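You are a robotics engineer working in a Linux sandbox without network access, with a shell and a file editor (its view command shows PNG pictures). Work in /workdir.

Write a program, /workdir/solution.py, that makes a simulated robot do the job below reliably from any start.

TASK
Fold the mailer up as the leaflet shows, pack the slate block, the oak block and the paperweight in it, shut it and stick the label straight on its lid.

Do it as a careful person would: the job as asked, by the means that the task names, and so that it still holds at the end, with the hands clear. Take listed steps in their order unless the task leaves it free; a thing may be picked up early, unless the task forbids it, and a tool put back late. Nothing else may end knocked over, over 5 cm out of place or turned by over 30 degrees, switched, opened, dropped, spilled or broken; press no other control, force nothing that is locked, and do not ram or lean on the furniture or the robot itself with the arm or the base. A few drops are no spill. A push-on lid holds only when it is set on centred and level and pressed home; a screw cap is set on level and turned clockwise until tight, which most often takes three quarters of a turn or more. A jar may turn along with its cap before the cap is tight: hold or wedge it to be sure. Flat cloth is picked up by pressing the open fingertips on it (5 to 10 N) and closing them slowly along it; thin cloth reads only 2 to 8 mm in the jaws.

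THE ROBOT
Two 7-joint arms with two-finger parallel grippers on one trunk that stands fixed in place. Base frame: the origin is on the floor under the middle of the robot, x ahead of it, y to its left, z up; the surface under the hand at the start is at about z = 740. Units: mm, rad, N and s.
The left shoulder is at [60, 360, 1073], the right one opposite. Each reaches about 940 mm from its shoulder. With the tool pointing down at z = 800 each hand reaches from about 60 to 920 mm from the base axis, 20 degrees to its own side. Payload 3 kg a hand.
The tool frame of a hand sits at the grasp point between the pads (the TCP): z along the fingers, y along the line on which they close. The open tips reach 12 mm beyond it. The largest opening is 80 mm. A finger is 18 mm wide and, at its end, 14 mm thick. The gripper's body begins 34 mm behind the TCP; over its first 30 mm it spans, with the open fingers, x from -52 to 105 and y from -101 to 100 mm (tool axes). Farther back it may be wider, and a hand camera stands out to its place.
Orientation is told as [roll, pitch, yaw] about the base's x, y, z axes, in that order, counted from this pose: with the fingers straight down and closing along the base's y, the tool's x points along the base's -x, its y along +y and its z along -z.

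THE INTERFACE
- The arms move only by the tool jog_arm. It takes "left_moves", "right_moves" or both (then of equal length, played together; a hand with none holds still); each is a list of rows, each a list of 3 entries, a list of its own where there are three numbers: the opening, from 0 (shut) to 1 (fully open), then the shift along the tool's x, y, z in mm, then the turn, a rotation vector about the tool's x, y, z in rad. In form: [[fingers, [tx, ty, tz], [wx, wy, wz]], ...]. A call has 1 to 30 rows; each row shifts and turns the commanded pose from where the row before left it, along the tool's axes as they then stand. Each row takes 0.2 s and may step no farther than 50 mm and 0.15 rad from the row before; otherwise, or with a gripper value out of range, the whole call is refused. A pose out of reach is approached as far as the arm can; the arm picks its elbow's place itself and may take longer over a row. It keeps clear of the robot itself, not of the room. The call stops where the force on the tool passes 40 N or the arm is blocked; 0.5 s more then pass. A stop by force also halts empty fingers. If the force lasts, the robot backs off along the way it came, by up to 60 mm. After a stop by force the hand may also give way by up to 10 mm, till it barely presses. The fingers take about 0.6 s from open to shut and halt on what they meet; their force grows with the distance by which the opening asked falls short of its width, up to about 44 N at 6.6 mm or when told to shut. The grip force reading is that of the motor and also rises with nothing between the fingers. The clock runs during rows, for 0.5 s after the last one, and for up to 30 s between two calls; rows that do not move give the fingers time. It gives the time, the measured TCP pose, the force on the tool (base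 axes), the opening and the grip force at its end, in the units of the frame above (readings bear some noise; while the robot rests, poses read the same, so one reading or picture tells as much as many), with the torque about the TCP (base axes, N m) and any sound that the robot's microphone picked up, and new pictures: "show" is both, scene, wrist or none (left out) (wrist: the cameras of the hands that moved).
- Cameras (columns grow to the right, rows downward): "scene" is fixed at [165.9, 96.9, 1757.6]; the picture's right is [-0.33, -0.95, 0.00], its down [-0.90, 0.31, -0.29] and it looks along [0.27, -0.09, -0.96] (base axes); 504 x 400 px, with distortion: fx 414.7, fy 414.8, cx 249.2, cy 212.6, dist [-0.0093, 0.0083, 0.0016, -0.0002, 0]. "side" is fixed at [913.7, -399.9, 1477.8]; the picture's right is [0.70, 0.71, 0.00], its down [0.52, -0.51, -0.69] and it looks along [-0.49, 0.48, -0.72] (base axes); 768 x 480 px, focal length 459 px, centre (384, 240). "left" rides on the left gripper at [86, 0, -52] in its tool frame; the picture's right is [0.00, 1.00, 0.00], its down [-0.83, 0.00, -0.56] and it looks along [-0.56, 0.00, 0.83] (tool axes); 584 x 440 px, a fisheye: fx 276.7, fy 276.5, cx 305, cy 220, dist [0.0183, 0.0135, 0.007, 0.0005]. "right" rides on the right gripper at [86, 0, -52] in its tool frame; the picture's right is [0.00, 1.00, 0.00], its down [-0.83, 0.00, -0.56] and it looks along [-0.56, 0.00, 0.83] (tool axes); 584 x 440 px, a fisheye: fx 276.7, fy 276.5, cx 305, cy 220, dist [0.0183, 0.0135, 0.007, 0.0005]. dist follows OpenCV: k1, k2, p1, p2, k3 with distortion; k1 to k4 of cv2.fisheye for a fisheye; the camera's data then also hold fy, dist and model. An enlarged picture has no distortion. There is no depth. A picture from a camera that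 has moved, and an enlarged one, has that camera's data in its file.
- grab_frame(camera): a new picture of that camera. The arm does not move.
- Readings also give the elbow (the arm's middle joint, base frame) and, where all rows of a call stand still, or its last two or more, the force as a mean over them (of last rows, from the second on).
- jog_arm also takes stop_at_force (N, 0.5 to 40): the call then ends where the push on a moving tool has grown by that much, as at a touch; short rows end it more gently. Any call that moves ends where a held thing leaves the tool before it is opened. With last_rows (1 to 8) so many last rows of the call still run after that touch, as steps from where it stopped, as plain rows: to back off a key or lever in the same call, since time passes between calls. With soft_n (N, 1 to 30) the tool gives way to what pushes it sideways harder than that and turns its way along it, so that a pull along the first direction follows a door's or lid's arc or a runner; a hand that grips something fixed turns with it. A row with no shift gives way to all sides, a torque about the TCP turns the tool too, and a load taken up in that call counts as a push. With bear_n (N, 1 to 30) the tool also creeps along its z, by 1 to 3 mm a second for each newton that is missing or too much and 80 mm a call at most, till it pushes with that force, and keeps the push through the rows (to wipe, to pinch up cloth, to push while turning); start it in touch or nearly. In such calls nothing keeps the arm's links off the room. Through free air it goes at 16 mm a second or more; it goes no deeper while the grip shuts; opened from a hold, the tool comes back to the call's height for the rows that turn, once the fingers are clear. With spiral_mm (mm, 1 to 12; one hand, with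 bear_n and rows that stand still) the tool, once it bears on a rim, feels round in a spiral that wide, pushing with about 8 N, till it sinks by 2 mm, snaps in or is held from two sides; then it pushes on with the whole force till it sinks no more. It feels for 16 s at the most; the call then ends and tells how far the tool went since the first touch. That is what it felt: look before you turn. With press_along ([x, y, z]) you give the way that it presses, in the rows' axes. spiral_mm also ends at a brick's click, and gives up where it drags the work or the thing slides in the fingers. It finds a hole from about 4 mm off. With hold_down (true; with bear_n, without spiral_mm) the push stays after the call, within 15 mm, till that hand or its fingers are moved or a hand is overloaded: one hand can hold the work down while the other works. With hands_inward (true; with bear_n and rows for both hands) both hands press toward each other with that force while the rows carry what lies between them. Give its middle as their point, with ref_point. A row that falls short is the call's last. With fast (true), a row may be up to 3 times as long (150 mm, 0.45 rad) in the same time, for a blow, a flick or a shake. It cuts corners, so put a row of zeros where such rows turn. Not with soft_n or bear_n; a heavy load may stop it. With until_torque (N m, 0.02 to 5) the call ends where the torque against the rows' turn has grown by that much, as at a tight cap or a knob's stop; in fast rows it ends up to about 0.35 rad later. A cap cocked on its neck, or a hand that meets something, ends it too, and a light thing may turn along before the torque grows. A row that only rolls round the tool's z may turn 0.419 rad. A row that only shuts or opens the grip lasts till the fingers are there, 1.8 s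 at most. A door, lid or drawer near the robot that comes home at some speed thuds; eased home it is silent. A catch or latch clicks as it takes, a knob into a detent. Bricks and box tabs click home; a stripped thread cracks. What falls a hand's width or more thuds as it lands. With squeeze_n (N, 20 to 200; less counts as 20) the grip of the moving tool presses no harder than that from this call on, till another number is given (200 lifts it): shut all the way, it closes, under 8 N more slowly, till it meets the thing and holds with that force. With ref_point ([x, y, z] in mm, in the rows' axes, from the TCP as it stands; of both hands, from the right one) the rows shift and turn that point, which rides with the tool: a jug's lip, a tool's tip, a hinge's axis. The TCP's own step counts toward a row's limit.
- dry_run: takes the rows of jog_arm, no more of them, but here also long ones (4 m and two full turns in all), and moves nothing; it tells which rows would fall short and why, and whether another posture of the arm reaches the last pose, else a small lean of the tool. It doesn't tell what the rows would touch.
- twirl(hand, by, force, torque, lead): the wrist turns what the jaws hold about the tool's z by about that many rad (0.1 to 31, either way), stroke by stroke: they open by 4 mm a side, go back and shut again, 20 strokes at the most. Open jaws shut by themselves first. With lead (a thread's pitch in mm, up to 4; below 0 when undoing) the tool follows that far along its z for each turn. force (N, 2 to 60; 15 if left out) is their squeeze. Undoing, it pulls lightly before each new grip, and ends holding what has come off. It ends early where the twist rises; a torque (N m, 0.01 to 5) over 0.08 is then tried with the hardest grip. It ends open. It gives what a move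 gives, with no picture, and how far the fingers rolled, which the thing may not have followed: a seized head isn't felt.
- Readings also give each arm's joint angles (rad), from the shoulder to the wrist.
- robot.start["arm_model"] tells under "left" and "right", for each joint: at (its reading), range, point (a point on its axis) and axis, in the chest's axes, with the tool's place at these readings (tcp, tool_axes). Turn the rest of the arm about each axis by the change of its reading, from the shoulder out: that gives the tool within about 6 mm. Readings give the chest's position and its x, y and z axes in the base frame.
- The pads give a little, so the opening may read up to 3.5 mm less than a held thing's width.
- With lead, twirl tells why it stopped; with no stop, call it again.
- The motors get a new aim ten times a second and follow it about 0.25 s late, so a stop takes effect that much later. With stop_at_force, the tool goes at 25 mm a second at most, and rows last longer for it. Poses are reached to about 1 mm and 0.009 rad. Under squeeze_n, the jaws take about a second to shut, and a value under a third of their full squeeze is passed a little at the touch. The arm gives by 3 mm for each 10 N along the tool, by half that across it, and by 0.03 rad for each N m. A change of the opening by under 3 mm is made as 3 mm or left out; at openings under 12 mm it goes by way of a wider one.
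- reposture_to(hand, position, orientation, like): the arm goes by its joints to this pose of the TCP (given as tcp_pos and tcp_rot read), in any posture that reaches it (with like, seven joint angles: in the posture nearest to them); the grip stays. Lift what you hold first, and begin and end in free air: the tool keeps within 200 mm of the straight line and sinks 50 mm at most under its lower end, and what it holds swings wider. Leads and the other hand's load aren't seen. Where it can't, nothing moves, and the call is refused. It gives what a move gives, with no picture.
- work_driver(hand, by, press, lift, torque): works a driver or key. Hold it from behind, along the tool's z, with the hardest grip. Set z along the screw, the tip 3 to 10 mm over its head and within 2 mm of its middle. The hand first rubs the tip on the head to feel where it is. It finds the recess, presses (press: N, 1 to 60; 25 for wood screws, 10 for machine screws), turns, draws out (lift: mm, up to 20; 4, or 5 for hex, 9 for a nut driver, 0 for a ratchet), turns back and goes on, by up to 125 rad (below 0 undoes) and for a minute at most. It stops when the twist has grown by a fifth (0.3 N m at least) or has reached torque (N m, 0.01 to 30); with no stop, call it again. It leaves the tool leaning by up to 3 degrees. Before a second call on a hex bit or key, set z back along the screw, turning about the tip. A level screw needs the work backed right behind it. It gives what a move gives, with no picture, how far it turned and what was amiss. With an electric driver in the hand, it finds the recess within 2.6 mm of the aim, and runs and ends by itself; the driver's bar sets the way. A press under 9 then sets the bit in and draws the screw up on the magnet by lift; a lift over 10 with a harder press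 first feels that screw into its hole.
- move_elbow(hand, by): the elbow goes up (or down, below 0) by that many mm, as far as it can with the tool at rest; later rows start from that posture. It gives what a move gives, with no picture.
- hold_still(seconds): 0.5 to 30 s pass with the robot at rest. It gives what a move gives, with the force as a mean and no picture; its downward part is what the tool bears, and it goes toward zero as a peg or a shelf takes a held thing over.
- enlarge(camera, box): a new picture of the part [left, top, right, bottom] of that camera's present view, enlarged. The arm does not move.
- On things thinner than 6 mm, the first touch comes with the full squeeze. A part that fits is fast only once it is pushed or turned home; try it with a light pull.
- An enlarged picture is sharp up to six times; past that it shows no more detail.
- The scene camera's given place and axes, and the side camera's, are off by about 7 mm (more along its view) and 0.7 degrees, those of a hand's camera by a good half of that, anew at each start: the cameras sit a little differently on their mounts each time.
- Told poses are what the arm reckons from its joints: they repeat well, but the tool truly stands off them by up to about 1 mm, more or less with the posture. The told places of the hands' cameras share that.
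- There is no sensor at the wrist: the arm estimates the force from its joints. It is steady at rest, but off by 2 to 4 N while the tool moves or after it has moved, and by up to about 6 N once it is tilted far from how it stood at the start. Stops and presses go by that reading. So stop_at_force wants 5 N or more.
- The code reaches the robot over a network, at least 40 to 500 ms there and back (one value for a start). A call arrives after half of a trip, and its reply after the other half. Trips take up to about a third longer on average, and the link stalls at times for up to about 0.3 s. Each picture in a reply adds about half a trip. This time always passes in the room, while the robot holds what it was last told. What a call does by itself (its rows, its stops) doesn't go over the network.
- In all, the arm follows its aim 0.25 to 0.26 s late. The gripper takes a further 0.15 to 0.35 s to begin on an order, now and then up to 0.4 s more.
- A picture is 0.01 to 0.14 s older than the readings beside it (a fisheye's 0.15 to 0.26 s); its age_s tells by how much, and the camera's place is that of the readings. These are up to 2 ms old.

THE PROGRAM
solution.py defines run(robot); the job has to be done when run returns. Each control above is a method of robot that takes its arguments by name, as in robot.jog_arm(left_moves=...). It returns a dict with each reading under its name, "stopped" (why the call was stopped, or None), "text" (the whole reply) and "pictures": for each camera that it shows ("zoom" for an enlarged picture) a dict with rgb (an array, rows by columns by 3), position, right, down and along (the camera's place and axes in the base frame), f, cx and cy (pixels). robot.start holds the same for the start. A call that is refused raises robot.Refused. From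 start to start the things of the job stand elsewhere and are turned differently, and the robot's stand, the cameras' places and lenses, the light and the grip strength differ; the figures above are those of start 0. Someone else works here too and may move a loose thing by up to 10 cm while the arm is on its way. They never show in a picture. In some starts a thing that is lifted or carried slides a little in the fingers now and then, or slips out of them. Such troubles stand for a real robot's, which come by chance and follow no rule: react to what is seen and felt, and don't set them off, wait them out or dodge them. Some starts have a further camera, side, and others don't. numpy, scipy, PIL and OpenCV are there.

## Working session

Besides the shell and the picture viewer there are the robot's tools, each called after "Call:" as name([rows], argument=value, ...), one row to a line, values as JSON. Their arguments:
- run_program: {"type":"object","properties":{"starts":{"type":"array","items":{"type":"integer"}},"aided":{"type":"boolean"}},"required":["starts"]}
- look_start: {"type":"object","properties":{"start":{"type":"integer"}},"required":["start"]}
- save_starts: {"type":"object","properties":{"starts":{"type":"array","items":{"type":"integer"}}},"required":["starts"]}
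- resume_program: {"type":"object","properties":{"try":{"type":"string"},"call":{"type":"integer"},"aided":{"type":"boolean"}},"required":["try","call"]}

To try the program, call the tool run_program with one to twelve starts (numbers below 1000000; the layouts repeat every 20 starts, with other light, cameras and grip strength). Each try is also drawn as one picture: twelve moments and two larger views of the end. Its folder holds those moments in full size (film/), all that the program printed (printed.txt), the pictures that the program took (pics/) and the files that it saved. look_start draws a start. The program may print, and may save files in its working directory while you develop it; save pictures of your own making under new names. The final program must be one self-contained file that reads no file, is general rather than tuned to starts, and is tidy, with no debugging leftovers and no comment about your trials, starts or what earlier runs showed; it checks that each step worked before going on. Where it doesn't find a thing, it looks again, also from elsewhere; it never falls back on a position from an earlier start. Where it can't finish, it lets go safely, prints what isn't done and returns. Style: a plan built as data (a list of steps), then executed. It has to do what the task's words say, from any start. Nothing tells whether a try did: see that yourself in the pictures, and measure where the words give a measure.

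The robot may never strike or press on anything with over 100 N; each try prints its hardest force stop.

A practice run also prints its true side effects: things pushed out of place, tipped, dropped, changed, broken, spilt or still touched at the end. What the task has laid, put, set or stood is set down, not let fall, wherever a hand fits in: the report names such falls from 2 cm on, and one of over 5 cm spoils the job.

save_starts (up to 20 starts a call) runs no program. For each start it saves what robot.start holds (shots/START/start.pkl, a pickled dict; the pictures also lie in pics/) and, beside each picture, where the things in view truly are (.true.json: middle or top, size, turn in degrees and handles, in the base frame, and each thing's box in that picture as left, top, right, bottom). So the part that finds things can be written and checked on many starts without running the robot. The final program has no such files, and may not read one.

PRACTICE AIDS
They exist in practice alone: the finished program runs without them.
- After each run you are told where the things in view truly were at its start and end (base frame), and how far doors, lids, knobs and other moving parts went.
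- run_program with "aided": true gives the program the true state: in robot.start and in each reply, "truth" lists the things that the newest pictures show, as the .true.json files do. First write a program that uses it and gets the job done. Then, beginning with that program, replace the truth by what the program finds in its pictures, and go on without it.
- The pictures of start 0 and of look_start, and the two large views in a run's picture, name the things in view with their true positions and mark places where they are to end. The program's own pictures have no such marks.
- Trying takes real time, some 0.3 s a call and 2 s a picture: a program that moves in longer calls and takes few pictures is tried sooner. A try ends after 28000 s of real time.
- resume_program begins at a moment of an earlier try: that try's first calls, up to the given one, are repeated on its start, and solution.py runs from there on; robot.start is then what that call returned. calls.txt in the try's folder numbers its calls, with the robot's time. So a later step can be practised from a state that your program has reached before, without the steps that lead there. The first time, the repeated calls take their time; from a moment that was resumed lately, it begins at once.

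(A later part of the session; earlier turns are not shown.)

```bash
cd /workdir && cat src/35_eyes.py
```

```text
# ================================================================ finding the things

def table_edge(views, xs, ys, axis):
    """Where, along x or y, the dark gap beside the table gives way to its top."""
    steps = []
    for view in views:
        pale = np.moveaxis(view.where_free(np.clip(view.pallor, -.55, -.15), level_grid(xs, ys, 0)), axis, 0)
        steps.append(pale[4:] - pale[:-4])
    steps = np.hstack(steps)
    seen = np.isfinite(steps).sum(1)
    strength = np.nansum(steps, 1) / np.maximum(seen, .5 * seen.max())
    return (xs, ys)[axis][2 + np.argmax(np.convolve(strength, (1, 2, 1), 'same'))]


def table_edges(views):
    """The near edge and the right one, which the bench hides from the right hand."""
    edge = table_edge([view for view in views if view.camera != 'left'], np.arange(130, 560, 5.), np.arange(-240, 500, 10.), 0)
    return edge, table_edge([view for view in views if view.camera != 'right'], np.arange(edge + 30, edge + 450, 10.), np.arange(-430, -170, 5.), 1)


def find_leaflet(views, edge):
    """By its two rows of five green drawings, with white paper above and below each."""
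    marks = np.array([(x, 0, z + beside) for beside in (0, -52, 62) for x in range(-160, 161, 80) for z in (58, 190)])
    grid = level_grid(np.arange(edge + 400, edge + 760, 8.), np.arange(-200, 400, 10.), 0).reshape(-1, 3)
    maps = [cv2.GaussianBlur(np.clip(view.greenness, -.15, .3), (0, 0), view.focal[0] / 120) for view in views]
    results = []
    for yaw in range(-120, -59, 3):
        points = grid[:, None] + marks @ Place(0, 0, yaw, lean=LEAFLET_LEAN).axes.T
        green = np.array([view.where_free(image, points) for view, image in zip(views, maps)]).reshape(len(views), -1, 3, 10)
        scores = np.nansum(green[:, :, 0] - green[:, :, 1:].max(2), (0, 2))
        results.append((scores.max(), Place(*grid[scores.argmax(), :2], yaw, lean=LEAFLET_LEAN)))
    return best_of(results)[1]


def blobs(views, world, clue, z, size, count):
    """The middles of the clearest patches of about that size on the table."""
    grid = level_grid(np.arange(world.edge - 60, world.leaflet.x + 100, 5.), world.bench + np.arange(10, TABLE_WIDTH, 5.), z)
    maps = np.array([view.where_free(view.clues[clue].likely, grid) for view in views])
    likely, middles = np.float32(np.nansum(maps, 0) / (np.isfinite(maps).sum(0) + .3)), []
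    inner, outer = (cv2.blur(likely, (side // 5,) * 2, borderType=cv2.BORDER_CONSTANT) for side in (size, 3 * size))
    score = inner - .7 * outer
    while len(middles) < count and score.max() > .1:
        distance = np.linalg.norm(grid - grid.reshape(-1, 3)[score.argmax()], axis=2)
        middles.append(np.average(grid[distance < size], 0, likely[distance < size]))
        score[distance < 1.1 * size] = 0
    return middles


def turned_about(spot, yaws, middle=(0, 0, 0)):
    """Places, turned in these ways, that put the `middle` of a thing on the spot."""
    return [Place(*(spot - rot(Z, yaw) @ middle)[:2], yaw) for yaw in yaws]


def rigid_fit(shape, match, views, places, step):
    """How sure it is that the shape lies near one of these places, and just where."""
    state = climb(match, max(map(state_of, places), key=match), {0: step, 1: step, 2: 10})[1]
    state = shape.fit(views, state, state, vec(5, 5, 10), (step, 3))
    return shape.sureness(views, state), Place(*state)


def block_near(views, name, places):
    shape = BLOCK_SHAPES[name]
    fits = [rigid_fit(shape, shape.matcher(views), views, places, 6)]
    if name != 'slate block':
        fits.append(rigid_fit(shape, shape.matcher(views), views, [Place(fits[0][1].x, fits[0][1].y, fits[0][1].yaw + 90)], 6))
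    return best_of(fits)


def speckle(views, place):
    """How strong the pattern on a block's top is: the paperweight has a white one, the oak block hardly any."""
    top = place.points([(x, y, 17) for x in range(-16, 17, 2) for y in range(-12, 13, 2)])
    seen = sorted([(view.pixel_size(place.origin), view.where_free(view.pattern, top).mean()) for view in views])
    return np.mean([strength for _, strength in seen if np.isfinite(strength)][:2] or 0)


def find_blocks(views, world, hints):
    """The places of those blocks that are seen on the table, near the places hinted at for each or elsewhere."""
    def is_new(sureness, place):
        return (sureness > SURE and place.y > world.bench + 10 and not world.is_in_mailer(place)
                and all(place.distance(other) > 30 for other in found.values()))

    found = {}
    for name, places in hints.items():
        unmoved = [(BLOCK_SHAPES[name].sureness(views, state_of(place)) + .15, place) for place in places]
        sureness, place = best_of([*unmoved, block_near(views, name, places)])
        if is_new(sureness, place) and min(map(place.distance, places)) < 25:
            found[name] = place
    for name in [name for name in reversed(hints) if name not in found]:
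        spots = blobs(views, world, BLOCK_SHAPES[name].clue, 10, 40, 5)
        fits = [fit for fit in (block_near(views, name, turned_about(spot, range(0, 180, 20))) for spot in spots) if is_new(*fit)]
        if fits:
            found[name] = best_of([(sureness + 2 * (name == 'paperweight') * speckle(views, place), place) for sureness, place in fits])[1]
    return {name: found[name] for name in hints if name in found}


def find_feeder(views, world):
    """It is nearly square, so it is the label that tells which way it faces."""
    body, label = FEEDER.matcher(views), LABEL.matcher(views)
    places = [place for spot in blobs(views, world, 'black', 45, 110, 2) for place in turned_about(spot, range(0, 360, 15), (0, 41, 0))]
    sureness, place = rigid_fit(FEEDER, lambda state: body(state) + 2 * label(state), views, places + [NOWHERE], 12)
    if sureness < SURE:
        raise Setback('the label feeder is not to be seen')
    return place


def search_mailer(views, world, turn):
    """Likely states anywhere on the table, with the folds of this world and turned from it by up to `turn`."""
    match, middle = MAILER.matcher(views), MAILER.points(state_of(BASE, world.angles)).mean(0) - TABLE * Z
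    states = [state_of(place, world.angles) for spot in blobs(views, world, 'green', middle[2], 250, 1)
              for place in turned_about(spot, world.mailer.yaw + np.arange(-turn, turn, 15), middle)]
    return sorted(states, key=match)[-6:]


def find_mailer(views, likely, other):
    """The mailer's state. Its folds stay as in the likely world unless the pictures clearly show otherwise."""
    def merit(state):
        return match(state) - np.interp(abs(state - expected)[3:], [0, 30, 130], [0, 450, 750]).sum()

    def placed(states):
        return best_of([climb(merit, state, {0: 12, 1: 12, 2: 5}) for state in states])[1]

    def refined(states, loose):
        state = placed(states)
        for _ in range(2):
            for index in 3 + np.flatnonzero(loose):
                angles = [state[index], expected[index], *range(0, 111, 10)]
                state = max([np.where(np.arange(len(state)) == index, angle, state) for angle in angles], key=merit)
            state = placed([state])
        state = MAILER.fit(views, state, state, np.r_[10, 10, 5, np.where(loose, 3, .5)])
        return MAILER.sureness(views, state), state

    match, expected = MAILER.matcher(views), state_of(likely.mailer, likely.angles)
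    guesses = np.unique([state_of(a.mailer, b.angles) for a, b in product((likely, other), repeat=2)], axis=0)
    sureness, state = refined(guesses, [abs(likely.angles[hinge] - other.angles[hinge]) > 8 or hinge in ('back', 'lid', 'tuck')
                                        and not likely.is_fast(hinge) for hinge in HINGES])
    if sureness < .8:
        anew = refined([state, *search_mailer(views, likely, 60), *search_mailer(views, other, 60)], [True] * len(HINGES))
        sureness, state = best_of([(sureness, state), (anew[0] - .1, anew[1])])
    if sureness < .55:
        raise Setback('the mailer is not to be seen standing on the table')
    angles = dict(zip(HINGES, state[3:]))
    for world, hinge in product((other, likely), HINGES):      # the last few degrees of a square fold hide within the outline
        if 80 < world.angles[hinge] < angles[hinge] + 14 and (hinge != 'back' or likely.latched):
            angles[hinge] = world.angles[hinge]
    return Place(*state[:3]), angles


def covered_floor(views, mailer):
    """How much of the floor is hidden by what lies on it (mm²)."""
    floor, view = mailer.points([(x, y, 19) for x in range(-78, 79, 2) for y in range(-36, 37, 2)]), next(v for v in views if v.camera == 'scene')
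    return 4 * np.nansum(1 - view.where_free(view.clues['green'].likely, floor))


def label_on_lid(views, mailer):
    """The label's place, if it is seen on the lid."""
    places = [Place(*mailer.points((x, y, 0))[:2], mailer.yaw) for x in range(-45, 46, 15) for y in (-6, 6)]
    sureness, place = rigid_fit(LID_LABEL, LID_LABEL.matcher(views), views, places, 3)
    return place if sureness > SURE and (abs(mailer.local(place.origin)[:2]) < (70, 30)).all() else None


def interpret(views, likely, other, strict):
    """The world that these pictures show. Unless `strict`, a block that was last handled may be hidden where it should be."""
    views = without(views, (LEAFLET, likely.leaflet))
    feeder = find_feeder(views, likely) if likely.feeder is NOWHERE else likely.feeder
    views = without(views, (FEEDER, feeder))
    hints = {name: [world.blocks[name] for world in (likely, other) if name in world.blocks] for name in BLOCKS}
    hints = {name: places for name, places in hints.items() if places}
    mailer, angles = find_mailer(without(views, *[(BLOCK_SHAPES[name], place) for name in hints for place in hints[name]]), likely, other)
    world = replace(likely, feeder=feeder, mailer=mailer, angles=angles, filled=covered_floor(views, mailer))
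    world.blocks = find_blocks(views, world, hints)
    for name, places in hints.items():
        if name in world.blocks or len(places) == 1 and world.filled > likely.filled + 400:
            continue
        if places[0] is NOWHERE or strict and likely.blocks.get(name) is not other.blocks.get(name):
            raise Setback(f'the {name} is not to be seen')
        if name in likely.blocks:
            world.blocks[name] = places[0]
    if likely.label or other.label:
        world.label = label_on_lid(views, mailer)
    return world


SURE, NOWHERE = .5, Place(-2000, 0, 0)


class Eyes:
    """Takes pictures, and tells from them how things stand."""

    def __init__(self, arms, linkages):
        self.arms, self.linkages = arms, linkages
        self.errors = {camera: np.zeros(6) for camera in CAMERAS}

    def views(self, cameras=CAMERAS):
        balls, views = {hand: self.linkages[hand].balls(joints[None])[0] for hand, joints in self.arms.joints().items()}, []
        for camera in cameras:
            self.arms.call('grab_frame', camera=camera)
            views.append(View(camera, self.arms.last['pictures'][camera], np.vstack([balls[hand] for hand in HANDS if hand != camera]),
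                              self.arms.width(camera) if camera in HANDS else 0, self.errors[camera]))
        return views

    def bare_table(self, views):
        """A world of the table, the leaflet and the flat blank."""
        edge, bench = table_edges(views)
        world = World(BASE, dict.fromkeys(HINGES, 0.), {}, NOWHERE, edge, bench, find_leaflet(views, edge))
        views = without(views, (LEAFLET, world.leaflet))
        match, states = MAILER.matcher(views), search_mailer(views, world, 180)
        if not states:
            raise Setback('the mailer is not to be seen')
        return replace(world, mailer=Place(*best_of([climb(match, state, {0: 30, 1: 30, 2: 8}) for state in states])[1][:3]))

    def calibrate(self, views, world):
        """Finds how the cameras truly sit from their pictures of the flat blank."""
        blank, state = without(views, (LEAFLET, world.leaflet)), state_of(world.mailer, world.angles)
        state = MAILER.fit(blank, state, state, np.r_[50, 50, 20, np.full(len(HINGES), .1)], (20, 12, 6, 3), self.errors)
        for view in views:
            view.correct(self.errors[view.camera])
        edge, bench = table_edges(views[-3:])
        return replace(world, mailer=Place(*state[:3]), edge=edge, bench=bench)

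    def survey(self, job):
        """Looks from several sides, and again if the blank was moved meanwhile."""
        for _ in range(3):
            views = self.views()
            world = self.bare_table(views)
            for roll in (-75, 75, 0):
                job.go_to_lookouts(world, roll)
                views += self.views(HANDS if roll else CAMERAS)
            world = self.calibrate(views, self.bare_table(views[-3:]))
            if MAILER.sureness(views[:3], state_of(world.mailer, world.angles)) > .75:
                break
        world = replace(world, blocks=dict.fromkeys(BLOCKS, NOWHERE))
        return self.look(job, world, world, views)

    def look(self, job, likely, other, views=None):
        """The world as it is now, which may be like either of these. Looks from other sides for what it misses."""
        views = views or self.views()
        for roll in (-75, 75):
            try:
                return interpret(views, likely, other, strict=True)
            except Setback:
                job.go_to_lookouts(likely, roll)
                views = self.views() + views
        return interpret(views, likely, other, strict=False)

    def block_under(self, hand, name, place):
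        sureness, seen = block_near(self.views([hand]), name, [place])
        return Place(seen.x, seen.y, place.yaw + place.turn_to(seen, 180)) if sureness > SURE else None

    def label_under(self, hand, place):
        """The place of the label, if it is on the feeder."""
        views = self.views([hand])
        body, label = FEEDER.matcher(views), LABEL.matcher(views)
        sureness, seen = rigid_fit(LABEL, lambda state: body(state) + 2 * label(state), views, [place], 5)
        return seen if sureness > .35 else None
```

```bash
cd /workdir && cat src/40_folds.py
```

```text
# ================================================================ plans for folding
# Each is written for the working hand at the mailer's +x end; the other end is its mirror image.

LOW, HIGH = 150., 300.          # heights for crossing over the flat blank and over the upright lid


def grip(hand, pose, least=.8, most=6.):
    """Shuts the jaws and makes sure that something of the right thickness is in them."""
    def check(job):
        if not least <= job.arms.width(hand) <= most:
            raise Setback(f'the {hand} jaws shut to {job.arms.width(hand):.0f} mm')
    return [move(hand, opened(pose, 0), 10, squeeze_n=200), Call(check)]


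def bear_down(hand, pose, force, forward=0.):
    return [Touch(hand, pose), Press(hand, vec(0, -forward, -force))]


def let_up(hand, pose):
    return move(hand, shifted(pose, z=14), 4)


# ---------------------------------------------------------------- the front wall

def floor_hold(x, turn):
    return tip_at(vec(x, 28, BOARD), -Z, attitude(turn - 90, 33, turn + 90), FULL)


def loosen_front(angles, holder, worker, turn, force=14.):
    """Lifts the front wall's edge off the table by the friction of a pad's corner, till the crease gives."""
    R = attitude(-65)
    corner = R @ vec(np.sign(R[1, 0]) * 8.6, finger_towards(R, -Y) * FULL / 2, 12)

    def edge(wall, overlap, z=.6):
        return on_panel('front', {'front': wall}, 78, FRONT_EDGE + overlap) - corner + z * Z, R, FULL

    def bear_on_edge(job):
        before = job.push(worker)
        job.move({worker: [edge(0, 6)]}, 1.5)
        job.offset[worker] += np.clip((force - (job.push(worker) - before) @ Y) / 1.3, -1, 10) * Y

    hold, on_floor = floor_hold(30, turn), tip_at(vec(40, -25, BOARD), -Z, R, FULL)
    return [Reach(worker, shifted(on_floor, z=7), LOW), Touch(worker, on_floor),
            move(worker, [shifted(on_floor, z=30), edge(0, -10, 30), edge(0, -10, 3)], 25),
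            Reach(holder, shifted(hold, z=7), LOW), *bear_down(holder, hold, 24, 5),
            move(worker, [edge(0, -8), edge(0, -3)], 3), Call(bear_on_edge), move(worker, edge(0, 6), 1.5),
            move(worker, [edge(wall, 6) for wall in (8, 12, 20, 24, 28, 32, 36, 40)], 3),
            move(worker, [edge(30, 4), edge(20, 2), edge(14, -3), edge(14, -20), edge(14, -20, 30)], 4),
            let_up(holder, hold)]


def raise_front(angles, holder, worker, turn, skew):
    """Gets a fingertip under the loosened wall and folds it far enough over that it springs back upright."""
    def behind(wall, overlap=None):
        R = attitude(skew * np.interp(wall, [90, 141], [25, 12]) - 90, 8, -90)
        frame = panel_frame('front', {'front': wall})[0]
        edge = on_panel('front', {'front': wall}, 80 if skew > 0 else np.interp(wall, [40, 100], [35, 72]), FRONT_EDGE)
        overlap = np.interp(wall, [30, 70, 90], [6, 4, 1.5]) if overlap is None else overlap
        depth, push, finger = np.interp(wall, [8, 14, 40, 80], [5, 8, 8, 12]), frame[:, 2], finger_towards(R, -X)
        if R[:, 2] @ push >= 0:
            return tip_at(edge + depth * frame[:, 1] + overlap * push, push, R, FULL, finger)
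        across = unit(np.cross(R[:, 2], np.cross(-frame[:, 1], push)))
        return tip_at(edge + depth * R[:, 2] + overlap * across, across, R, FULL, finger)

    hold = floor_hold(-40, turn)
    return [Reach(holder, shifted(hold, z=7), LOW), Reach(worker, shifted(behind(8, -10), z=6), LOW),
            *bear_down(holder, hold, 20), move(worker, [behind(8, -10), behind(8)], 3),
            move(worker, [behind(wall) for wall in (14, 22, 30)], 4), move(worker, [behind(wall) for wall in (40, 50, 60)], 6),
            move(worker, [behind(wall) for wall in range(70, 131, 10)], 10), move(worker, behind(143), 4), Wait(8),
            move(worker, [behind(wall) for wall in range(125, 64, -15)]
                 + [shifted(behind(65), y=-10), shifted(behind(65), y=-10, z=60)], 14),
            let_up(holder, hold)]


def front_pinch(angles, x=-52, lean=25, depth=18):
    """The jaws astride the front wall, clear of the work at the +x end."""
    return (on_panel('front', angles, x, FRONT_EDGE + depth, BOARD / 2),
            rot(X, 90 - angles['front']) @ attitude(180, lean, 180), 50)


def take_front(hand, pinch, height):
    before = shifted(pinch, y=-15)
    return [Reach(hand, backed(before, 50), height), move(hand, [before, pinch], 15), *grip(hand, pinch)]


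def leave_front(hand, pinch):
    before = shifted(pinch, y=-15)
    return [move(hand, pinch, 10), move(hand, [before, backed(before, 55)], 20)]


def tilted(pinch, angle, lift):
    """The pinch that tips the whole mailer up about the foot of its front wall."""
    foot, turn = vec(0, -51.5, BOARD / 2), rot(X, angle)
    return foot + turn @ (pinch[0] - foot) + lift * Z, turn @ pinch[1], 0


def tip_up(hand, pinch, *tilts):
    return [PutBack(hand, [move(hand, opened(pinch, 0), 10, turn=.07)]),
            move(hand, [tilted(pinch, *tilt) for tilt in tilts], 15, turn=.1)]


def slide(world, side, holder, way):
    """Draws the mailer over the table by its front wall, through these places."""
    pinch = front_pinch(world.angles)
    path = [BASE.local_pose(place.seen_from(side).pose(shifted(opened(pinch, 0), z=2))) for place in way]
    return [Within(world.mailer.seen_from(side)), *take_front(holder, pinch, HIGH if world.angles['back'] > 20 else LOW),
            Within(BASE), move(holder, path, 15, turn=.07),
            Within(way[-1].seen_from(side)), move(holder, opened(pinch, 0), 4), *leave_front(holder, pinch)]


# ---------------------------------------------------------------- the back wall

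def raise_back(angles, holder, worker):
    """Tips the blank up to get a finger under the tuck, then swings the back wall over by that long lever."""
    def lever(wall, bend=1., out=0):
        R = attitude(-90, np.interp(wall, [15, 60, 120], [56, 50, 40]), 0)
        chain, finger = {'back': wall, 'lid': 10 * bend, 'tuck': 2 * bend}, finger_towards(R, X)
        edge = on_panel('tuck', chain, 77.5 + out - np.interp(wall, [60, 110], [0, 6]), np.interp(wall, [30, 70, 120], [245, 258, 250]))
        corners = list(product((-8.7, 8.7), (0, finger * 14), (0, 22)))
        return edge - support(R, corners, panel_normal('tuck', chain)) - R @ vec(0, finger * FULL / 2, -10), R, FULL

    pinch = front_pinch(angles, -30, 0, 20)
    on_floor = tip_at(vec(-45, 0, BOARD), -Z, attitude(-90, 14, 90), 50)
    on_flap = tip_at(vec(-175, 0, BOARD), -Z, attitude(180, 20, 180), 66)
    return [*take_front(holder, pinch, LOW), *tip_up(holder, pinch, (5, 30), (42, 40)),
            Reach(worker, lever(13, 0, 55), 170), move(worker, lever(13, 0), 15),
            move(holder, [tilted(pinch, 25, 25), tilted(pinch, 0, 0)], 15, turn=.1), *leave_front(holder, pinch),
            Reach(holder, shifted(on_floor, z=25), 130), move(holder, shifted(on_floor, z=7), 6), *bear_down(holder, on_floor, 16),
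            move(worker, [lever(wall) for wall in (10, 16, 25, 35, 45, 55, 66)], 18),
            move(worker, [lever(50, .6), lever(38, .3), lever(28, .1)], 25), let_up(holder, on_floor),
            Reach(holder, shifted(on_flap, z=7), 130), *bear_down(holder, on_flap, 18),
            move(worker, [lever(wall, min(1, (wall - 20) / 40)) for wall in range(40, 131, 10)], 18),
            move(worker, lever(139), 8), Wait(8),
            move(worker, [lever(wall, (wall - 75) / 60) for wall in range(130, 70, -10)] + [lever(70, 0), lever(70, 0, 70)], 25),
            let_up(holder, on_flap)]


# ---------------------------------------------------------------- the side walls

def fold_ears(angles, holder, worker):
    """Hooks each ear part of the way in, then folds both over so that they spring back square."""
    def between(x, y, opening, turn=0):
        R = attitude(180 + turn, 54, turn)
        return vec(x, y, 18) - 12 * R[:, 2], R, opening

    def hook(end, ear, radius, opening=0, turn=0):
        R, cos, sin = between(0, 0, 0, turn)[1], np.cos(np.radians(ear)), np.sin(np.radians(ear))
        point = vec(90 + radius * cos + 1.5 * sin, end * (52 - radius * sin + 1.5 * cos), 18)
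        return tip_at(point, vec(-sin, -end * cos, 0), R, opening, finger_towards(R, end * Y) if opening else 0)

    def back(ear, radius):
        return hook(1, ear, radius, np.interp(ear, [0, 30, 50, 70], [66, 52, 36, 30]), np.interp(ear, [30, 90], [0, 22]))

    def front(ear, radius):
        return hook(-1, ear, radius)

    pinch = front_pinch(angles)
    return [*take_front(holder, pinch, HIGH), Reach(worker, shifted(between(163, 27, 72), z=10), HIGH),
            move(worker, between(118, 27, 72), 15),
            move(worker, [back(*at) for at in ((0, 26), (30, 28), (50, 32), (70, 35), (92, 34))], 8),
            move(worker, [back(65, 37), back(40, 38), shifted(back(35, 38), x=40)], 15),
            move(worker, [shifted(front(0, 26), 45, -20), shifted(front(0, 26), y=-20)], 25),
            move(worker, [front(*at) for at in ((0, 26), (30, 28), (50, 30), (70, 32), (90, 30))], 8),
            move(worker, [front(65, 32), front(38, 34), shifted(front(35, 34), x=35)], 15),
            move(worker, between(150, 2, 70), 20),
            *[move(worker, between(x, 0, opening), 8)
              for x, opening in ((118, 70), (112, 50), (100, 30), (85, 20), (72, 20), (72, 40), (69, 56))],
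            Wait(8), move(worker, between(72, 0, 20), 10), move(worker, [between(135, 0, 20), shifted(between(175, 0, 20), z=60)], 15),
            *leave_front(holder, pinch)]


def side_angles(outer, rolled):
    rim = min(.55 * rolled, 90)
    return {('outer', 1): outer, ('rim', 1): rim, ('inner', 1): rolled - rim}


def raise_side(angles, holder, worker):
    """Lifts the mailer to get a pad under the side flap's end, and creases the outer wall upward."""
    def under(outer, bend=1., out=0):
        R, flap = attitude(-90, np.interp(outer, [30, 80], [40, 22]), 0), side_angles(outer, 14 * bend)
        edge = on_panel(('inner', 1), flap, FLAP_EDGE, -20) + out * X
        return (edge - support(R, [(0, 0, 0), (0, 0, 18)], panel_normal(('inner', 1), flap))
                - R @ vec(0, finger_towards(R, X) * FULL / 2, -6), R, FULL)

    pinch = front_pinch(angles)
    return [*take_front(holder, pinch, HIGH), *tip_up(holder, pinch, (20, 40)),
            Reach(worker, under(10, 0, 40), HIGH), move(worker, under(10, 0), 15), move(holder, opened(pinch, 0), 10, turn=.07),
            move(worker, [under(12, .5)] + [under(outer) for outer in (18, 30, 45, 60, 80)], 12),
            move(worker, [under(60, .6), under(40, 0), under(30, 0), under(30, 0, 35), shifted(under(30, 0, 35), z=50)], 20),
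            *leave_front(holder, pinch)]


def roll_side(angles, holder, worker):
    """Rolls the inner wall over the ears and presses its tab home. Until one side is locked the back wall
    leans outward, so the holding hand then keeps it upright by the tuck."""
    def rolling(outer, rolled):
        R, flap = attitude(-90, np.interp(rolled, [0, 90, 135], [20, 12, 0]), 0), side_angles(outer, rolled)
        push, finger = panel_normal(('inner', 1), flap), finger_towards(R, -X)
        if rolled < 20:
            return (on_panel(('inner', 1), flap, FLAP_EDGE, -22) - support(R, [(0, 0, 0), (0, -finger * 5.5, 22)], push)
                    - R @ vec(0, finger * 45.5, -10), R, 52)
        return tip_at(on_panel(('inner', 1), flap, 167.1 + np.interp(rolled, [20, 90, 135], [43, 47, 56]), -22), push, R, 52, finger)

    def cupping(outer, lean, opening):
        """For a flap that is half rolled: one pad stands it up while the other finger comes over it."""
        R = attitude(-90, lean, 0)
        top = on_panel(('outer', 1), side_angles(outer, 0), 149, -22)
        return top - R @ vec(0, finger_towards(R, X) * opening / 2, 12), R, opening

    def astride(opening, x, z=41):
        return vec(x, -22, z), attitude(-90), opening

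    def press_home(job):
        """The squeeze lays the wall flat, with its tab over the slot, and the palm pushes it in as the jaws part.
        A tab that digs into the floor on the way comes free when they ease off."""
        def squeeze(z):
            job.move({worker: [astride(0, 90, z)] * 4}, 5, {'squeeze_n': 200})
            return job.arms.width(worker) < 11

        def part(z, lower):
            job.move({worker: [astride(12, 90, between) for between in np.linspace(z, lower, 7)[1:]]}, 2)

        def bear(opening, z, force):
            while z > 18 and (tare - job.push(worker))[2] < (12 if 'click' in job.arms.heard else force):
                z -= 1.5
                job.move({worker: [astride(opening, 90, z)]}, 1, {'squeeze_n': 20})
            return z

        job.arms.heard, tare, pressed = '', job.push(worker), 0
        for _ in range(6):
            if squeeze(39):
                part(39, 33)
                if 'click' not in job.arms.heard and squeeze(33):
                    z, pressed = bear(0, 33, 25), pressed + 1
                    part(z, z - .6)
                    bear(12, z - .6, 28)
                    job.wait(4)
                job.move({worker: [astride(12, 90)]}, 3)
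            if 'click' in job.arms.heard or pressed > 1 and rolled > 150:
                job.world = job.world.with_latched(job.frame.side)
                return
            job.move({worker: [astride(job.arms.width(worker) + 5, 88)] * 3}, 5)
        raise Setback('the tab of the inner wall did not click home')

    def by_tuck(wall, opening=0, forward=0):
        return on_panel('tuck', {'back': wall}, -45, TUCK_EDGE - 20, BOARD / 2), rot(X, wall - 90 + forward) @ attitude(180), opening

    if angles['outer', -1] < 75:
        pinch, upright = by_tuck(angles['back'], 70, min(14, 90 - angles['back'])), shifted(by_tuck(88.5), z=-1)
        hold = [Reach(holder, backed(pinch, 40), HIGH), move(holder, pinch, 15), *grip(holder, pinch),
                move(holder, [by_tuck(wall) for wall in np.linspace(angles['back'], 82, 3)[1:]] + [upright], 10)]
        let_go = [move(holder, opened(upright, 40), 10), move(holder, backed(opened(upright, 40), 50), 20)]
    else:
        hold, let_go = take_front(holder, front_pinch(angles), HIGH), leave_front(holder, front_pinch(angles))
    outer, rolled = angles['outer', 1], angles['rim', 1] + angles['inner', 1]
    if rolled > 150:
        roll = [Reach(worker, astride(52, 69.5, 100), HIGH)]
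    elif rolled > 65:
        roll = [Reach(worker, shifted(cupping(outer - 12, 40, FULL), 60, 0, 50), HIGH), move(worker, cupping(outer - 12, 40, FULL), 12),
                move(worker, [cupping(wall, 40, FULL) for wall in np.linspace(outer, 90, 4)], 6),
                move(worker, [cupping(90, lean, opening) for lean, opening in ((40, 66), (40, 52), (25, 52), (10, 52))], 8),
                move(worker, rolling(90, 128), 8)]
    else:
        roll = [Reach(worker, shifted(rolling(38, 0), x=20), HIGH),
                move(worker, [rolling(*at) for at in ((38, 0), (50, 6), (70, 12), (90, 15), (90, 30), (90, 50))], 10),
                move(worker, [rolling(90, part) for part in (70, 90, 110, 128)], 8)]
    return [*hold, *roll, move(worker, [astride(opening, 95.5 - opening / 2) for opening in (52, 52, 42, 42, 32, 32, 22, 22)], 5),
            Call(press_home), move(worker, [astride(24, 90)] * 2, 3), move(worker, astride(24, 90, 106), 15), *let_go]


# ---------------------------------------------------------------- the lid
# Nothing latches the lid: the spring of its wings and its tuck holds it, so these are creased no further than need be.

def lid_angles(lid, tuck=0, wing=0):
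    return {'back': 90, 'lid': lid, 'tuck': tuck, ('wing', 1): wing}


def tuck_pinch(lid, tuck, opening=0, ahead=0):
    """The jaws astride the tuck's edge at the -x end, where turning it is mostly a roll of the wrist."""
    return (on_panel('tuck', lid_angles(lid, tuck), -58, LID_EDGE + 44, BOARD / 2),
            rot(X, lid + tuck + ahead) @ attitude(0, 70, 180), opening)


def take_tuck(hand, angles):
    pinch = tuck_pinch(angles['lid'], angles['tuck'], 60)
    return [Reach(hand, backed(pinch, 55), HIGH), move(hand, pinch, 15), *grip(hand, pinch)]


def leave_tuck(hand, lid, tuck):
    pinch = tuck_pinch(lid, tuck, 60)
    return [move(hand, opened(pinch, 0), 12, turn=.1), move(hand, pinch, 10), move(hand, backed(pinch, 70), 20)]


def crease_tuck(angles, holder, worker):
    """Here the holding hand is at the +x end."""
    pinch = mirrored(front_pinch(angles))
    return [*take_front(holder, pinch, HIGH), *take_tuck(worker, angles),
            move(worker, [tuck_pinch(lid, tuck, ahead=3) for lid, tuck in ((-3, 12), (-6, 25), (-9, 45), (-11, 65), (-12, 86))], 12, turn=.1),
            Wait(6), *leave_tuck(worker, -2, 52), *leave_front(holder, pinch)]


def crease_lid(angles, worker):
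    return [*take_tuck(worker, angles),
            move(worker, [tuck_pinch(lid, tuck) for lid, tuck in ((20, 28), (35, 22), (50, 20), (62, 20))], 12, turn=.1),
            Wait(8), move(worker, tuck_pinch(48, 30), 12, turn=.1), *leave_tuck(worker, 36, 42)]


def on_wing(wing, lid):
    R, bent = rot(X, .7 * lid) @ attitude(-90, 32, 0), lid_angles(lid, wing=wing)
    return tip_at(on_panel(('wing', 1), bent, 127, 177), panel_normal(('wing', 1), bent), R, FULL, finger_towards(R, -X))


def crease_wing(angles, holder, worker):
    lid = 14
    return [*take_tuck(holder, angles), move(holder, tuck_pinch(lid, 22), 12, turn=.1),
            Reach(worker, shifted(on_wing(-15, lid), 30, 0, 60), HIGH), move(worker, on_wing(-15, lid), 20),
            move(worker, [on_wing(wing, lid) for wing in (0, 20, 40, 60, 80, 92)], 8),
            move(worker, [on_wing(60, lid), on_wing(35, lid), shifted(on_wing(35, lid), 30, 0, 80)], 12),
            *leave_tuck(holder, 28, 42)]


def put_wings_in(angles, holder, worker):
    """Both hands press the wings square and draw the lid down till the side walls have them."""
    def both(poses, speed):
        return Move({worker: poses, holder: [mirrored(pose) for pose in poses]}, speed, {'turn': .06})

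    start = shifted(on_wing(25, angles['lid']), 20, 0, 50)
    return [Reach(worker, start, HIGH), Reach(holder, mirrored(start), HIGH), both([on_wing(25, angles['lid'])], 15),
            both([on_wing(*at) for at in ((55, 24), (75, 20), (95, 20), (95, 30), (95, 40), (70, 40))], 6),
            both([shifted(on_wing(70, 40), 25), shifted(on_wing(70, 40), 70, 0, 90)], 15)]


def shut_lid(angles, holder, worker):
    """Rolls the tuck down with one finger and shuts the lid with the other."""
    def on_tuck(lid, tuck, radius, back=0, opening=None):
        R, bent = rot(X, -back) @ attitude(0), lid_angles(lid, tuck)
        point = on_panel('tuck', bent, 22, LID_EDGE + radius)
        if opening is None:
            hinge, corner = on_panel('lid', bent, 0, 118.3), on_panel('lid', bent, 0, LID_EDGE)
            opening = np.interp(point[2], [hinge[2], corner[2]], [hinge[1], corner[1]]) - point[1]
        return point - R @ vec(0, finger_towards(R, -Y) * opening / 2, 12), R, opening

    def on_lid(lid, spare):
        point = on_panel('lid', lid_angles(lid), 22, LID_EDGE - 48)
        opening = point[1] - on_panel('lid', lid_angles(lid), 0, LID_EDGE, BOARD / 2)[1] + BOARD / 2 + spare
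        return point + vec(0, -opening / 2, 12), attitude(0), opening

    start = on_tuck(angles['lid'], min(angles['tuck'] - 8, 60), 46, 15, 78)
    rolling = ((40, 55, 46, 10, 78), (42, 70, 46, 5, 78), (44, 85, 46, 0, 78), (46, 100, 46, 0, 78), (48, 113, 44), (55, 113, 36), (62, 112, 28))
    closing = ((66, 8), (72, 12), (80, 14), (86, 16), (90, 16))
    R = attitude(180, 22, 180)
    rim = vec(-96.5, 7, 69.5) - 12 * R[:, 2], R, 56
    return [Reach(holder, backed(rim, 30), HIGH), move(holder, shifted(rim, z=6), 8), *bear_down(holder, rim, 14),
            Reach(worker, shifted(start, z=30), HIGH), move(worker, start, 10),
            *[move(worker, [on_tuck(*at)] * 2, 5) for at in rolling], *[move(worker, [on_lid(*at)] * 2, 4) for at in closing],
            move(worker, shifted(on_lid(90, 16), z=-6), 2), Wait(10), move(worker, shifted(on_lid(90, 16), z=6), 3),
            move(worker, shifted(on_lid(90, 16), z=60), 15), move(holder, backed(rim, 14), 4), move(holder, backed(rim, 50), 15)]
```

```bash
cd /workdir && cat src/45_pack.py src/50_plan.py
```

```text
# ================================================================ plans for the blocks and the label

CARRY = 140.        # the height at which a block is carried: the hand then clears the lid's wings
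ON_RIMS = 35.5      # the height of the hand when its palm lies on the side walls

# The hand is too wide to let a block go nearer than 28 mm to a side wall, so the second one pushes the first aside.
# name: (how far the fingertips reach down its sides, where along the floor it goes down and then where it is left)
PACKING = {'slate block': (8, [-39]), 'oak block': (6, [18, -12]), 'paperweight': (8, [36])}


def block_grasp(world, name, camera):
    """The jaws astride the block, opened as far as its neighbours allow."""
    place, width, R = world.blocks[name], gripped_width(name, camera), attitude(camera)
    others = [block_box(*other) for other in world.blocks.items() if other[0] != name]
    for opening in np.minimum(width + vec(24, 18, 12, 8), FULL):
        fingers = place.points([R @ (x, y * (opening / 2 + 14), -8) for x in (-9, 0, 9) for y in (-1, 1)])
        if clearance(as_balls(fingers), others) > 4:
            break
    return vec(0, 0, BLOCKS[name][2] + 12 - PACKING[name][0]), R, opening


def gripped_width(name, camera):
    return BLOCKS[name][camera % 180 == 0]


def at_height(pose, z, opening=None):
    return vec(*pose[0][:2], z), pose[1], pose[2] if opening is None else opening


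def set_block_down(hand, grasp, height):
    held = opened(grasp, 0)
    return [move(hand, [at_height(held, height), shifted(held, z=25)], 25), move(hand, shifted(held, z=6), 8), Touch(hand, held),
            move(hand, shifted(held, z=.5), 2), move(hand, shifted(grasp, z=.5), 2), move(hand, shifted(grasp, z=40), 15)]


def take_block(world, name, hand, camera, height):
    place, grasp, width = world.blocks[name], block_grasp(world, name, camera), gripped_width(name, camera)
    return [Aloof(place), Reach(hand, at_height(grasp, CARRY), HIGH), Call(lambda job: job.glance_at_block(hand, name)),
            move(hand, shifted(grasp, z=25), 30), move(hand, grasp, 4), *grip(hand, grasp, width - 4, width + 2),
            PutBack(hand, [Within(place), *set_block_down(hand, grasp, height)]), move(hand, at_height(grasp, height, 0), 20)]


def park_block(world, name, hand, camera, height, spot):
    return [*take_block(world, name, hand, camera, height), Aloof(spot), *set_block_down(hand, block_grasp(world, name, camera), height)]


def pack_block(world, name, hand, camera, height):
    """Brings a block in from the front and lowers it as far as the hand goes in."""
    def over(x, z, opening=0, y=-6):
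        return vec(x, y, z), attitude(-90), opening

    def is_on_rims(job):
        if not -3 < job.offset[hand][2] < 8:
            raise Setback(f'the {name} did not go in')

    stops, (x, y, _), parted = PACKING[name][1], world.mailer.local(world.blocks[name].origin), BLOCKS[name][1] + 5
    return [*take_block(world, name, hand, camera, height), Aloof(world.mailer),
            move(hand, [over(x, height, y=min(y, -60)), over(stops[0], height, y=-60)], 25), Within(world.mailer),
            move(hand, [over(stops[0], CARRY, y=-30), over(stops[0], 105)], 25),
            move(hand, over(stops[0], ON_RIMS + 8), 8), Touch(hand, over(stops[0], ON_RIMS)), Call(is_on_rims),
            move(hand, [over(x, ON_RIMS + 1.5) for x in stops], 4), move(hand, over(stops[-1], ON_RIMS + 1.5, parted), 4),
            move(hand, over(stops[-1], 110, parted), 15)]


LABEL_PADS = rot(X, 45) @ attitude(0)


def peel_label(hand, R, steep):
    """The lower pad bends the label's free end up along its arc, so that the jaws can shut on it clear of the feeder."""
    def pad(y, z, opening=30 + 1.7 * steep):
        lower = rot(X, -steep) @ LABEL_PADS @ vec(0, finger_towards(LABEL_PADS, -Z) * opening / 2, -3)
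        return vec(0, y - LABEL_LENGTH / 2, FEEDER_TOP + z) - lower, rot(X, -steep) @ R, opening

    arc = [pad(*at) for at in np.linspace((1.5, 9, 30 + 1.7 * steep), (6 + .3 * steep, 18 + .25 * steep, 30), 6)]
    return [Reach(hand, pad(.5 * steep - 40, 70), 200), Call(lambda job: job.glance_at_label(hand)), move(hand, pad(-22, 30), 20),
            move(hand, [pad(-22, -5), pad(0, -5)], 8), move(hand, [pad(0, 2), *arc], 2), *grip(hand, arc[-1], 0, 1.5),
            move(hand, pad(40, 85, 0), 4), move(hand, pad(1.5 * steep, 150, 0), 15), Call(lambda job: job.check_feeder(hand))]


def lay_label(hand, R, presser, x, bearing):
    """Lowers the label far end first, pins that end and lets the near end go."""
    def held(slope, length, opening=0):
        along = vec(0, -np.cos(np.radians(slope)), np.sin(np.radians(slope)))
        return vec(x, 42, 69.5) + length * along + 3 * LABEL_PADS[:, 2], R, opening

    pin, parted = tip_at(vec(x, 26, 69), -Z, attitude(bearing, 45, bearing), 16), shifted(held(18, 82, 16), 0, 5.6, 5.6)
    return [Reach(hand, shifted(held(49, 85), z=30), 200),
            move(hand, [held(*at) for at in ((49, 85), (44, 85), (35, 84.5), (25, 83), (18, 82))], 4),
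            Reach(presser, backed(pin, 40), 200), move(presser, shifted(pin, z=8), 8), *bear_down(presser, pin, 10),
            note(peeled=None), move(hand, parted, 4), move(hand, shifted(parted, y=-32), 2), move(hand, backed(shifted(parted, y=-36), 90), 15),
            let_up(presser, pin), move(presser, backed(pin, 120), 25)]


def stick_label(world, side, worker, holder, skew, slew, steep):
    """`skew` turns the pinning hand aside, `slew` and `steep` the carrying one, for the sake of their arms."""
    worker, side, slew = grasp = world.peeled or (worker, side, slew)
    R, holder = LABEL_PADS @ rot(Y, slew), HANDS[worker == 'left']
    peel = [] if world.peeled else [Aloof(world.feeder.seen_from(side)), *peel_label(worker, R, steep), note(peeled=grasp)]
    return [*peel, Within(world.mailer.seen_from(side)),
            *lay_label(worker, R, holder, 15 * side, 90 + skew * side * (1 if holder == 'left' else -1))]


def press_label(world, hand, bearing):
    dabs = [tip_at(vec(0, y, 68 + .03 * y), -Z, attitude(bearing, 10, bearing), 16) for y in (17, 1, -15, -31, 33)]
    return [Within(world.label), Reach(hand, shifted(dabs[0], z=25), HIGH),
            *[step for dab in dabs for step in (move(hand, shifted(dab, z=7), 8), *bear_down(hand, dab, 9), move(hand, shifted(dab, z=7), 5))]]


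REST = {'left': (vec(430, 320, 320), attitude(150), FULL), 'right': (vec(430, -290, 320), attitude(215), FULL)}


# ================================================================ the job, as a list of tasks

Task = namedtuple('Task', 'name done build ways result')    # build(world, **way) gives its steps
Stage = namedtuple('Stage', 'site tasks')                   # done in one place, best near `site`: x, and y from the bench
Plan = namedtuple('Plan', 'name way margin steps postures reach outcome')


def fold(name, done, build, ways, result):
    def in_place(world, side, **way):
        return [Within(world.mailer.seen_from(side)), *build(mirrored_angles(world.angles, side), **way)]
    return Task(name, done, in_place, ways, lambda world: world.folded(result))


def past(least, *panels):
    return lambda world: all(world.angles[panel] >= least for panel in panels)


def at_end(*ends):
    """The hand on the side of that end works there, and the other one holds."""
    return [dict(side=end, holder=HANDS[end < 0], worker=HANDS[end > 0]) for end in ends]


def any_way(**choices):
    return [dict(side=side, holder=holder, worker=worker, **dict(zip(choices, values)))
            for values in product(*choices.values()) for side in (1, -1) for holder, worker in (HANDS, HANDS[::-1])]


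def grasps(*cameras):
    return [dict(hand=hand, camera=camera, height=height) for height in (CARRY, HIGH) for hand in HANDS[::-1] for camera in cameras]


def side_wall(name, end):
    ears, outer = [('front ear', end), ('back ear', end)], ('outer', end)
    roll = fold(f'roll the {name} side in', lambda world: world.locked(end), roll_side, at_end(end), {})
    return [fold(f'fold the {name} ears in', lambda world: past(68, *ears)(world) or past(22, outer)(world), fold_ears, at_end(end),
                 dict.fromkeys(ears, 87)),
            fold(f'raise the {name} side', past(22, outer), raise_side, at_end(end), {outer: 38}),
            roll._replace(result=lambda world: world.with_latched(end))]


def packing(name):
    def without(world):
        return replace(world, blocks={other: place for other, place in world.blocks.items() if other != name})
    return Task(f'pack the {name}', lambda world: name not in world.blocks, partial(pack_block, name=name), grasps(0, 180), without)


WINGS = ('wing', 1), ('wing', -1)

JOB = [
    Stage(None, [
        fold('loosen the front wall', past(7, 'front'), loosen_front, any_way(turn=(0, 25, -25)), {'front': 14}),
        fold('raise the front wall', past(68, 'front'), raise_front, any_way(turn=(0, 25), skew=(1, -1)), {'front': 82})]),
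    Stage((460, 350), [
        fold('raise the back wall', past(55, 'back'), raise_back, at_end(1, -1), {'back': 78})]),
    Stage((475, 425), side_wall('right', 1)),
    Stage((490, 385), side_wall('left', -1)),
    Stage((490, 385), [
        *map(packing, BLOCKS),
        fold('crease the tuck', past(25, 'tuck'), crease_tuck,
             [dict(side=1, holder='right', worker='left'), dict(side=-1, holder='left', worker='right')], {'tuck': 42}),
        fold('crease the lid', past(17, 'lid'), crease_lid,
             [dict(side=1, worker='left'), dict(side=-1, worker='right')], {'lid': 35, 'tuck': 36}),
        fold('crease the left wing', past(20, WINGS[1]), crease_wing, at_end(-1), {WINGS[1]: 34, 'lid': 28}),
        fold('crease the right wing', past(20, WINGS[0]), crease_wing, at_end(1), {WINGS[0]: 34, 'lid': 26}),
        fold('put the wings in', past(75, *WINGS), put_wings_in, at_end(1), {**dict.fromkeys(WINGS, 88), 'lid': 39, 'tuck': 40}),
        fold('shut the lid', past(85, 'lid'), shut_lid, at_end(-1, 1), {'lid': 91, 'tuck': 90}),
        Task('lay the label on', lambda world: world.label, stick_label,
             any_way(steep=(0, 18), slew=(0, 22, -22, 45, -45), skew=(25, 45, 0)), lambda world: replace(world, label=world.mailer, peeled=None)),
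        Task('press the label down', lambda world: world.label and world.pressed, press_label,
             [dict(hand=hand, bearing=bearing) for bearing in (-90, -65, -115, 90, 65, 115) for hand in HANDS],
             lambda world: replace(world, pressed=True))]),
]


# ================================================================ choosing where and how to do a task

def lookout(hand, target, roll=0):
    """A pose, clear of the work, from which the hand's camera sees the target."""
    position = REST[hand][0]
    away = position[:2] - (target.x, target.y)
    bearing = np.degrees(np.arctan2(away[1], away[0]))
    slant = np.degrees(np.arctan2(np.linalg.norm(away) + 86, position[2] + 30))
    return position, attitude(bearing + roll, max(0, slant - 27), bearing), FULL


def shortfall(plans):
    return sum(max(0, Planner.GOOD - plan.margin) for plan in plans)


class Planner:
    GOOD = 20.      # a margin, in mm, that leaves nothing to be wished

    def __init__(self, arms, linkages):
        self.arms, self.linkages = arms, linkages
        self.accepted = {}          # for each stage, the shortfall at the best site that was found
        self.known = {}             # for each task, the best way last found and its margin
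        self.refusals = Counter()   # for each task, how often it has ruled out a site
        self.failures = Counter()   # for each task and way

    def rehearse(self, world, task, way, at_least):
        outcome = task.result(world)
        steps = task.build(world, **way)
        used = {step.hand for step in steps if isinstance(step, Reach)}
        steps += [Within(BASE), *[Reach(hand, lookout(hand, outcome.mailer), HIGH) for hand in HANDS if hand in used]]
        rehearsal, fixtures, doubt = Rehearsal(steps, self.arms.aim), world.fixtures(), 10 * self.failures[task.name, str(way)]
        (reach, aloof), cloud = rehearsal.hand_balls(), cKDTree(world.mailer.points(mailer_points(world.angles)))
        margin, postures = clearance(reach, fixtures) + 8, None
        if aloof.any():
            margin = min(margin, cloud_clearance(reach[aloof], cloud) + 6)
        if margin - doubt > at_least:
            arm_margin, postures = rehearsal.choose(self.linkages, self.arms.joints(), fixtures, cloud, at_least + doubt)
            margin = min(margin, arm_margin)
        return Plan(task.name, str(way), min(margin, self.GOOD + 5) - doubt, steps, postures, reach, outcome)

    def best_way(self, world, task, at_least=-60.):
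        """The first way of doing a task that keeps a good margin, or else the best one; None if none is above `at_least`.
        The way that was best before is tried first, and is kept if what limits it has not changed."""
        best, (known_way, known_margin) = None, self.known.get(task.name, (None, np.inf))
        for way in sorted(task.ways, key=lambda way: str(way) != known_way):
            plan = self.rehearse(world, task, way, at_least)
            if plan.postures and plan.margin > at_least:
                best, at_least = plan, plan.margin + 1
                self.known[task.name] = plan.way, plan.margin
            if plan.way == known_way and abs(plan.margin - known_margin) < .1 or best and best.margin > self.GOOD + 3:
                break
        return best

    def all_in_turn(self, world, tasks, allowed):
        """Plans for these tasks, or None if their shortfall is more than is allowed. Those that were tight before are tried first."""
        worlds, plans = [world], {}
        for task in tasks:
            worlds.append(task.result(worlds[-1]))
        for task, before in sorted(zip(tasks, worlds), key=lambda pair: -self.refusals[pair[0].name]):
            at_least = max(-60, self.GOOD - allowed + shortfall(plans.values()))
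            plan = plans[task.name] = self.best_way(before, task, at_least)
            if not plan:
                self.refusals[task.name] += 1
                return None
        return [plans[task.name] for task in tasks]

    @staticmethod
    def free_room(world, places):
        """The least room round the mailer in these places, where its floor has to be on the table."""
        points, floor = mailer_points(world.angles), np.c_[rectangle(186, 103), np.zeros(4)]
        outline = np.vstack([place.points(points) for place in places])
        nearest = min(place.points(floor)[:, 0].min() for place in places)
        return min(clearance(as_balls(outline), world.fixtures()), nearest - world.edge, outline[:, 0].min() - 190)

    def sites(self, world, stage):
        x, y = max(stage.site[0], world.edge + 75), world.bench + stage.site[1]
        offsets = sorted(product(range(-120, 121, 30), range(-90, 91, 30), (0, -12, 12)),
                         key=lambda offset: np.linalg.norm(np.multiply(offset, (1, 1.2, 5))))
        sites = [Place(x + dx, y + dy, turn - 90) for dx, dy, turn in offsets]
        return [site for site in sites if self.free_room(world, [site]) > 15][:40]

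    def route(self, world, goal):
        """Places through which the mailer can be drawn to the goal."""
        def through(*places):
            legs = zip(places, places[1:])
            return [a.towards(b, share) for a, b in legs
                    for share in np.linspace(0, 1, 2 + int(max(a.distance(b) / 25, abs(a.turn_to(b)) / 7)))[1:]]

        start = world.mailer
        needed = min(15, self.free_room(world, [start]) - 1)
        ways = [through(start, goal)]
        if self.free_room(world, ways[0]) < needed:
            middle = start.towards(goal, .5)
            ways += [through(start, Place(middle.x + dx, middle.y + dy, start.towards(goal, share).yaw), goal)
                     for dx, dy, share in product(range(-100, 101, 50), range(-100, 101, 50), (0, .5, 1))]
        return max(ways, key=lambda way: min(self.free_room(world, way), needed) - .1 * len(way))

    def choose_site(self, world, stage, tasks):
        """Where the mailer is to stand for these tasks, and their plans there."""
        movable = stage.site and world.angles['lid'] < 15
        site, plans = world.mailer, self.all_in_turn(world, tasks if movable else tasks[:1], 300)
        least = shortfall(plans) + max(0, -self.free_room(world, [site])) if plans else 300
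        if not movable or least <= self.accepted.get(id(stage), 0) + 10:
            return site, plans
        least -= 8
        for tried, other in enumerate(self.sites(world, stage)):
            if least <= .4 * tried:
                break
            there = self.all_in_turn(replace(world, mailer=other), tasks, least)
            if there:
                site, plans, least = other, there, shortfall(there)
        self.accepted[id(stage)] = least
        return site, plans

    @staticmethod
    def room_for(world, places, plans):
        """Balls that cover the room which the mailer and the hands need close above the table."""
        points = mailer_points(world.angles)
        balls = np.vstack([np.empty((0, 4))] + [as_balls(place.points(points)) for place in places]
                          + [plan.reach for plan in plans if len(plan.outcome.blocks) == len(world.blocks)])
        return balls[balls[:, 2] - balls[:, 3] < TABLE + 35]

    def parking(self, world, name, needed, wanted):
        """A plan that takes a block out of the room that is needed next and, if it can, of that wanted later."""
        others = [block_box(*other) for other in world.blocks.items() if other[0] != name]
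        grid = level_grid(np.arange(world.edge + 55, world.leaflet.x, 25), np.arange(world.bench + 60, world.bench + TABLE_WIDTH, 25), 10)
        balls = np.c_[grid.reshape(-1, 3), np.full(grid[..., 0].size, 40)][:, None]
        from_shoulder = np.hypot(balls[:, 0, 0] - 60, abs(balls[:, 0, 1]) - 360)
        merits = (4 * np.minimum(gap(balls, needed), 20) + np.clip(gap(balls, wanted), -10, 25)
                  + 3 * np.minimum(clearance(balls, others), 25) + 1.5 * np.minimum(clearance(balls, world.fixtures()), 85)
                  + .3 * np.minimum(np.linalg.norm(balls[:, 0, :3] - world.mailer.origin, axis=1), 330)
                  - .1 * np.linalg.norm(balls[:, 0, :3] - world.blocks[name].origin, axis=1)
                  - .6 * np.maximum(0, abs(from_shoulder - 560) - 180))
        best = None
        for tried, (ball, yaw) in enumerate(product(balls[np.argsort(-merits)[:12], 0], (0, 90))):
            spot = Place(*ball[:2], yaw)
            task = Task(f'move the {name} aside', None, partial(park_block, name=name, spot=spot), grasps(0, 180, 90, 270),
                        lambda before: replace(before, blocks={**before.blocks, name: spot}))
            best = self.best_way(world, task, best.margin + 2 if best else -60) or best
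            if best and best.margin >= self.GOOD - 5 - tried:
                break
        return best

    def regrasping(self, world):
        """A plan that sets a block down anew if, where it lies, it is hard to take the way it is packed."""
        room = self.room_for(world, [world.mailer], [])
        for name in world.blocks:
            taking = self.best_way(world, Task(f'take the {name}', None, partial(take_block, name=name), grasps(0, 180), replace))
            margin = taking.margin if taking else -60
            plan = margin < 5 and self.parking(world, name, room, room)
            if plan and plan.margin > margin + 8:
                return plan
        return None

    def next_plan(self, world, stage):
        """What to do next for this stage: clear a block away, slide the mailer, or its next task."""
        tasks = [task for task in stage.tasks if not task.done(world)]
        regrasping = stage is JOB[-1] and self.regrasping(world)
        if regrasping:
            return regrasping
        site, plans = self.choose_site(world, stage, tasks)
        way = [world.mailer]
        if plans and site is not world.mailer:
            way += self.route(world, site)
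            ways = [dict(side=side, holder=holder) for side, holder in ((1, 'left'), (-1, 'right'), (1, 'right'), (-1, 'left'))]
            plans.insert(0, self.best_way(world, Task('slide the mailer', None, partial(slide, way=way[1:]), ways,
                                                      lambda before: replace(before, mailer=site))))
        if not plans or not plans[0]:
            return None
        needed = self.room_for(world, way if len(way) > 1 else [], plans if len(way) > 1 or not stage.site else plans[:1])
        for name, place in world.blocks.items():
            if len(needed) and clearance(needed, [block_box(name, place)]) < (8 if len(way) == 1 else 14):
                return self.parking(world, name, needed, np.vstack([needed, self.room_for(world, way[-1:], plans)]))
        return plans[0]
```

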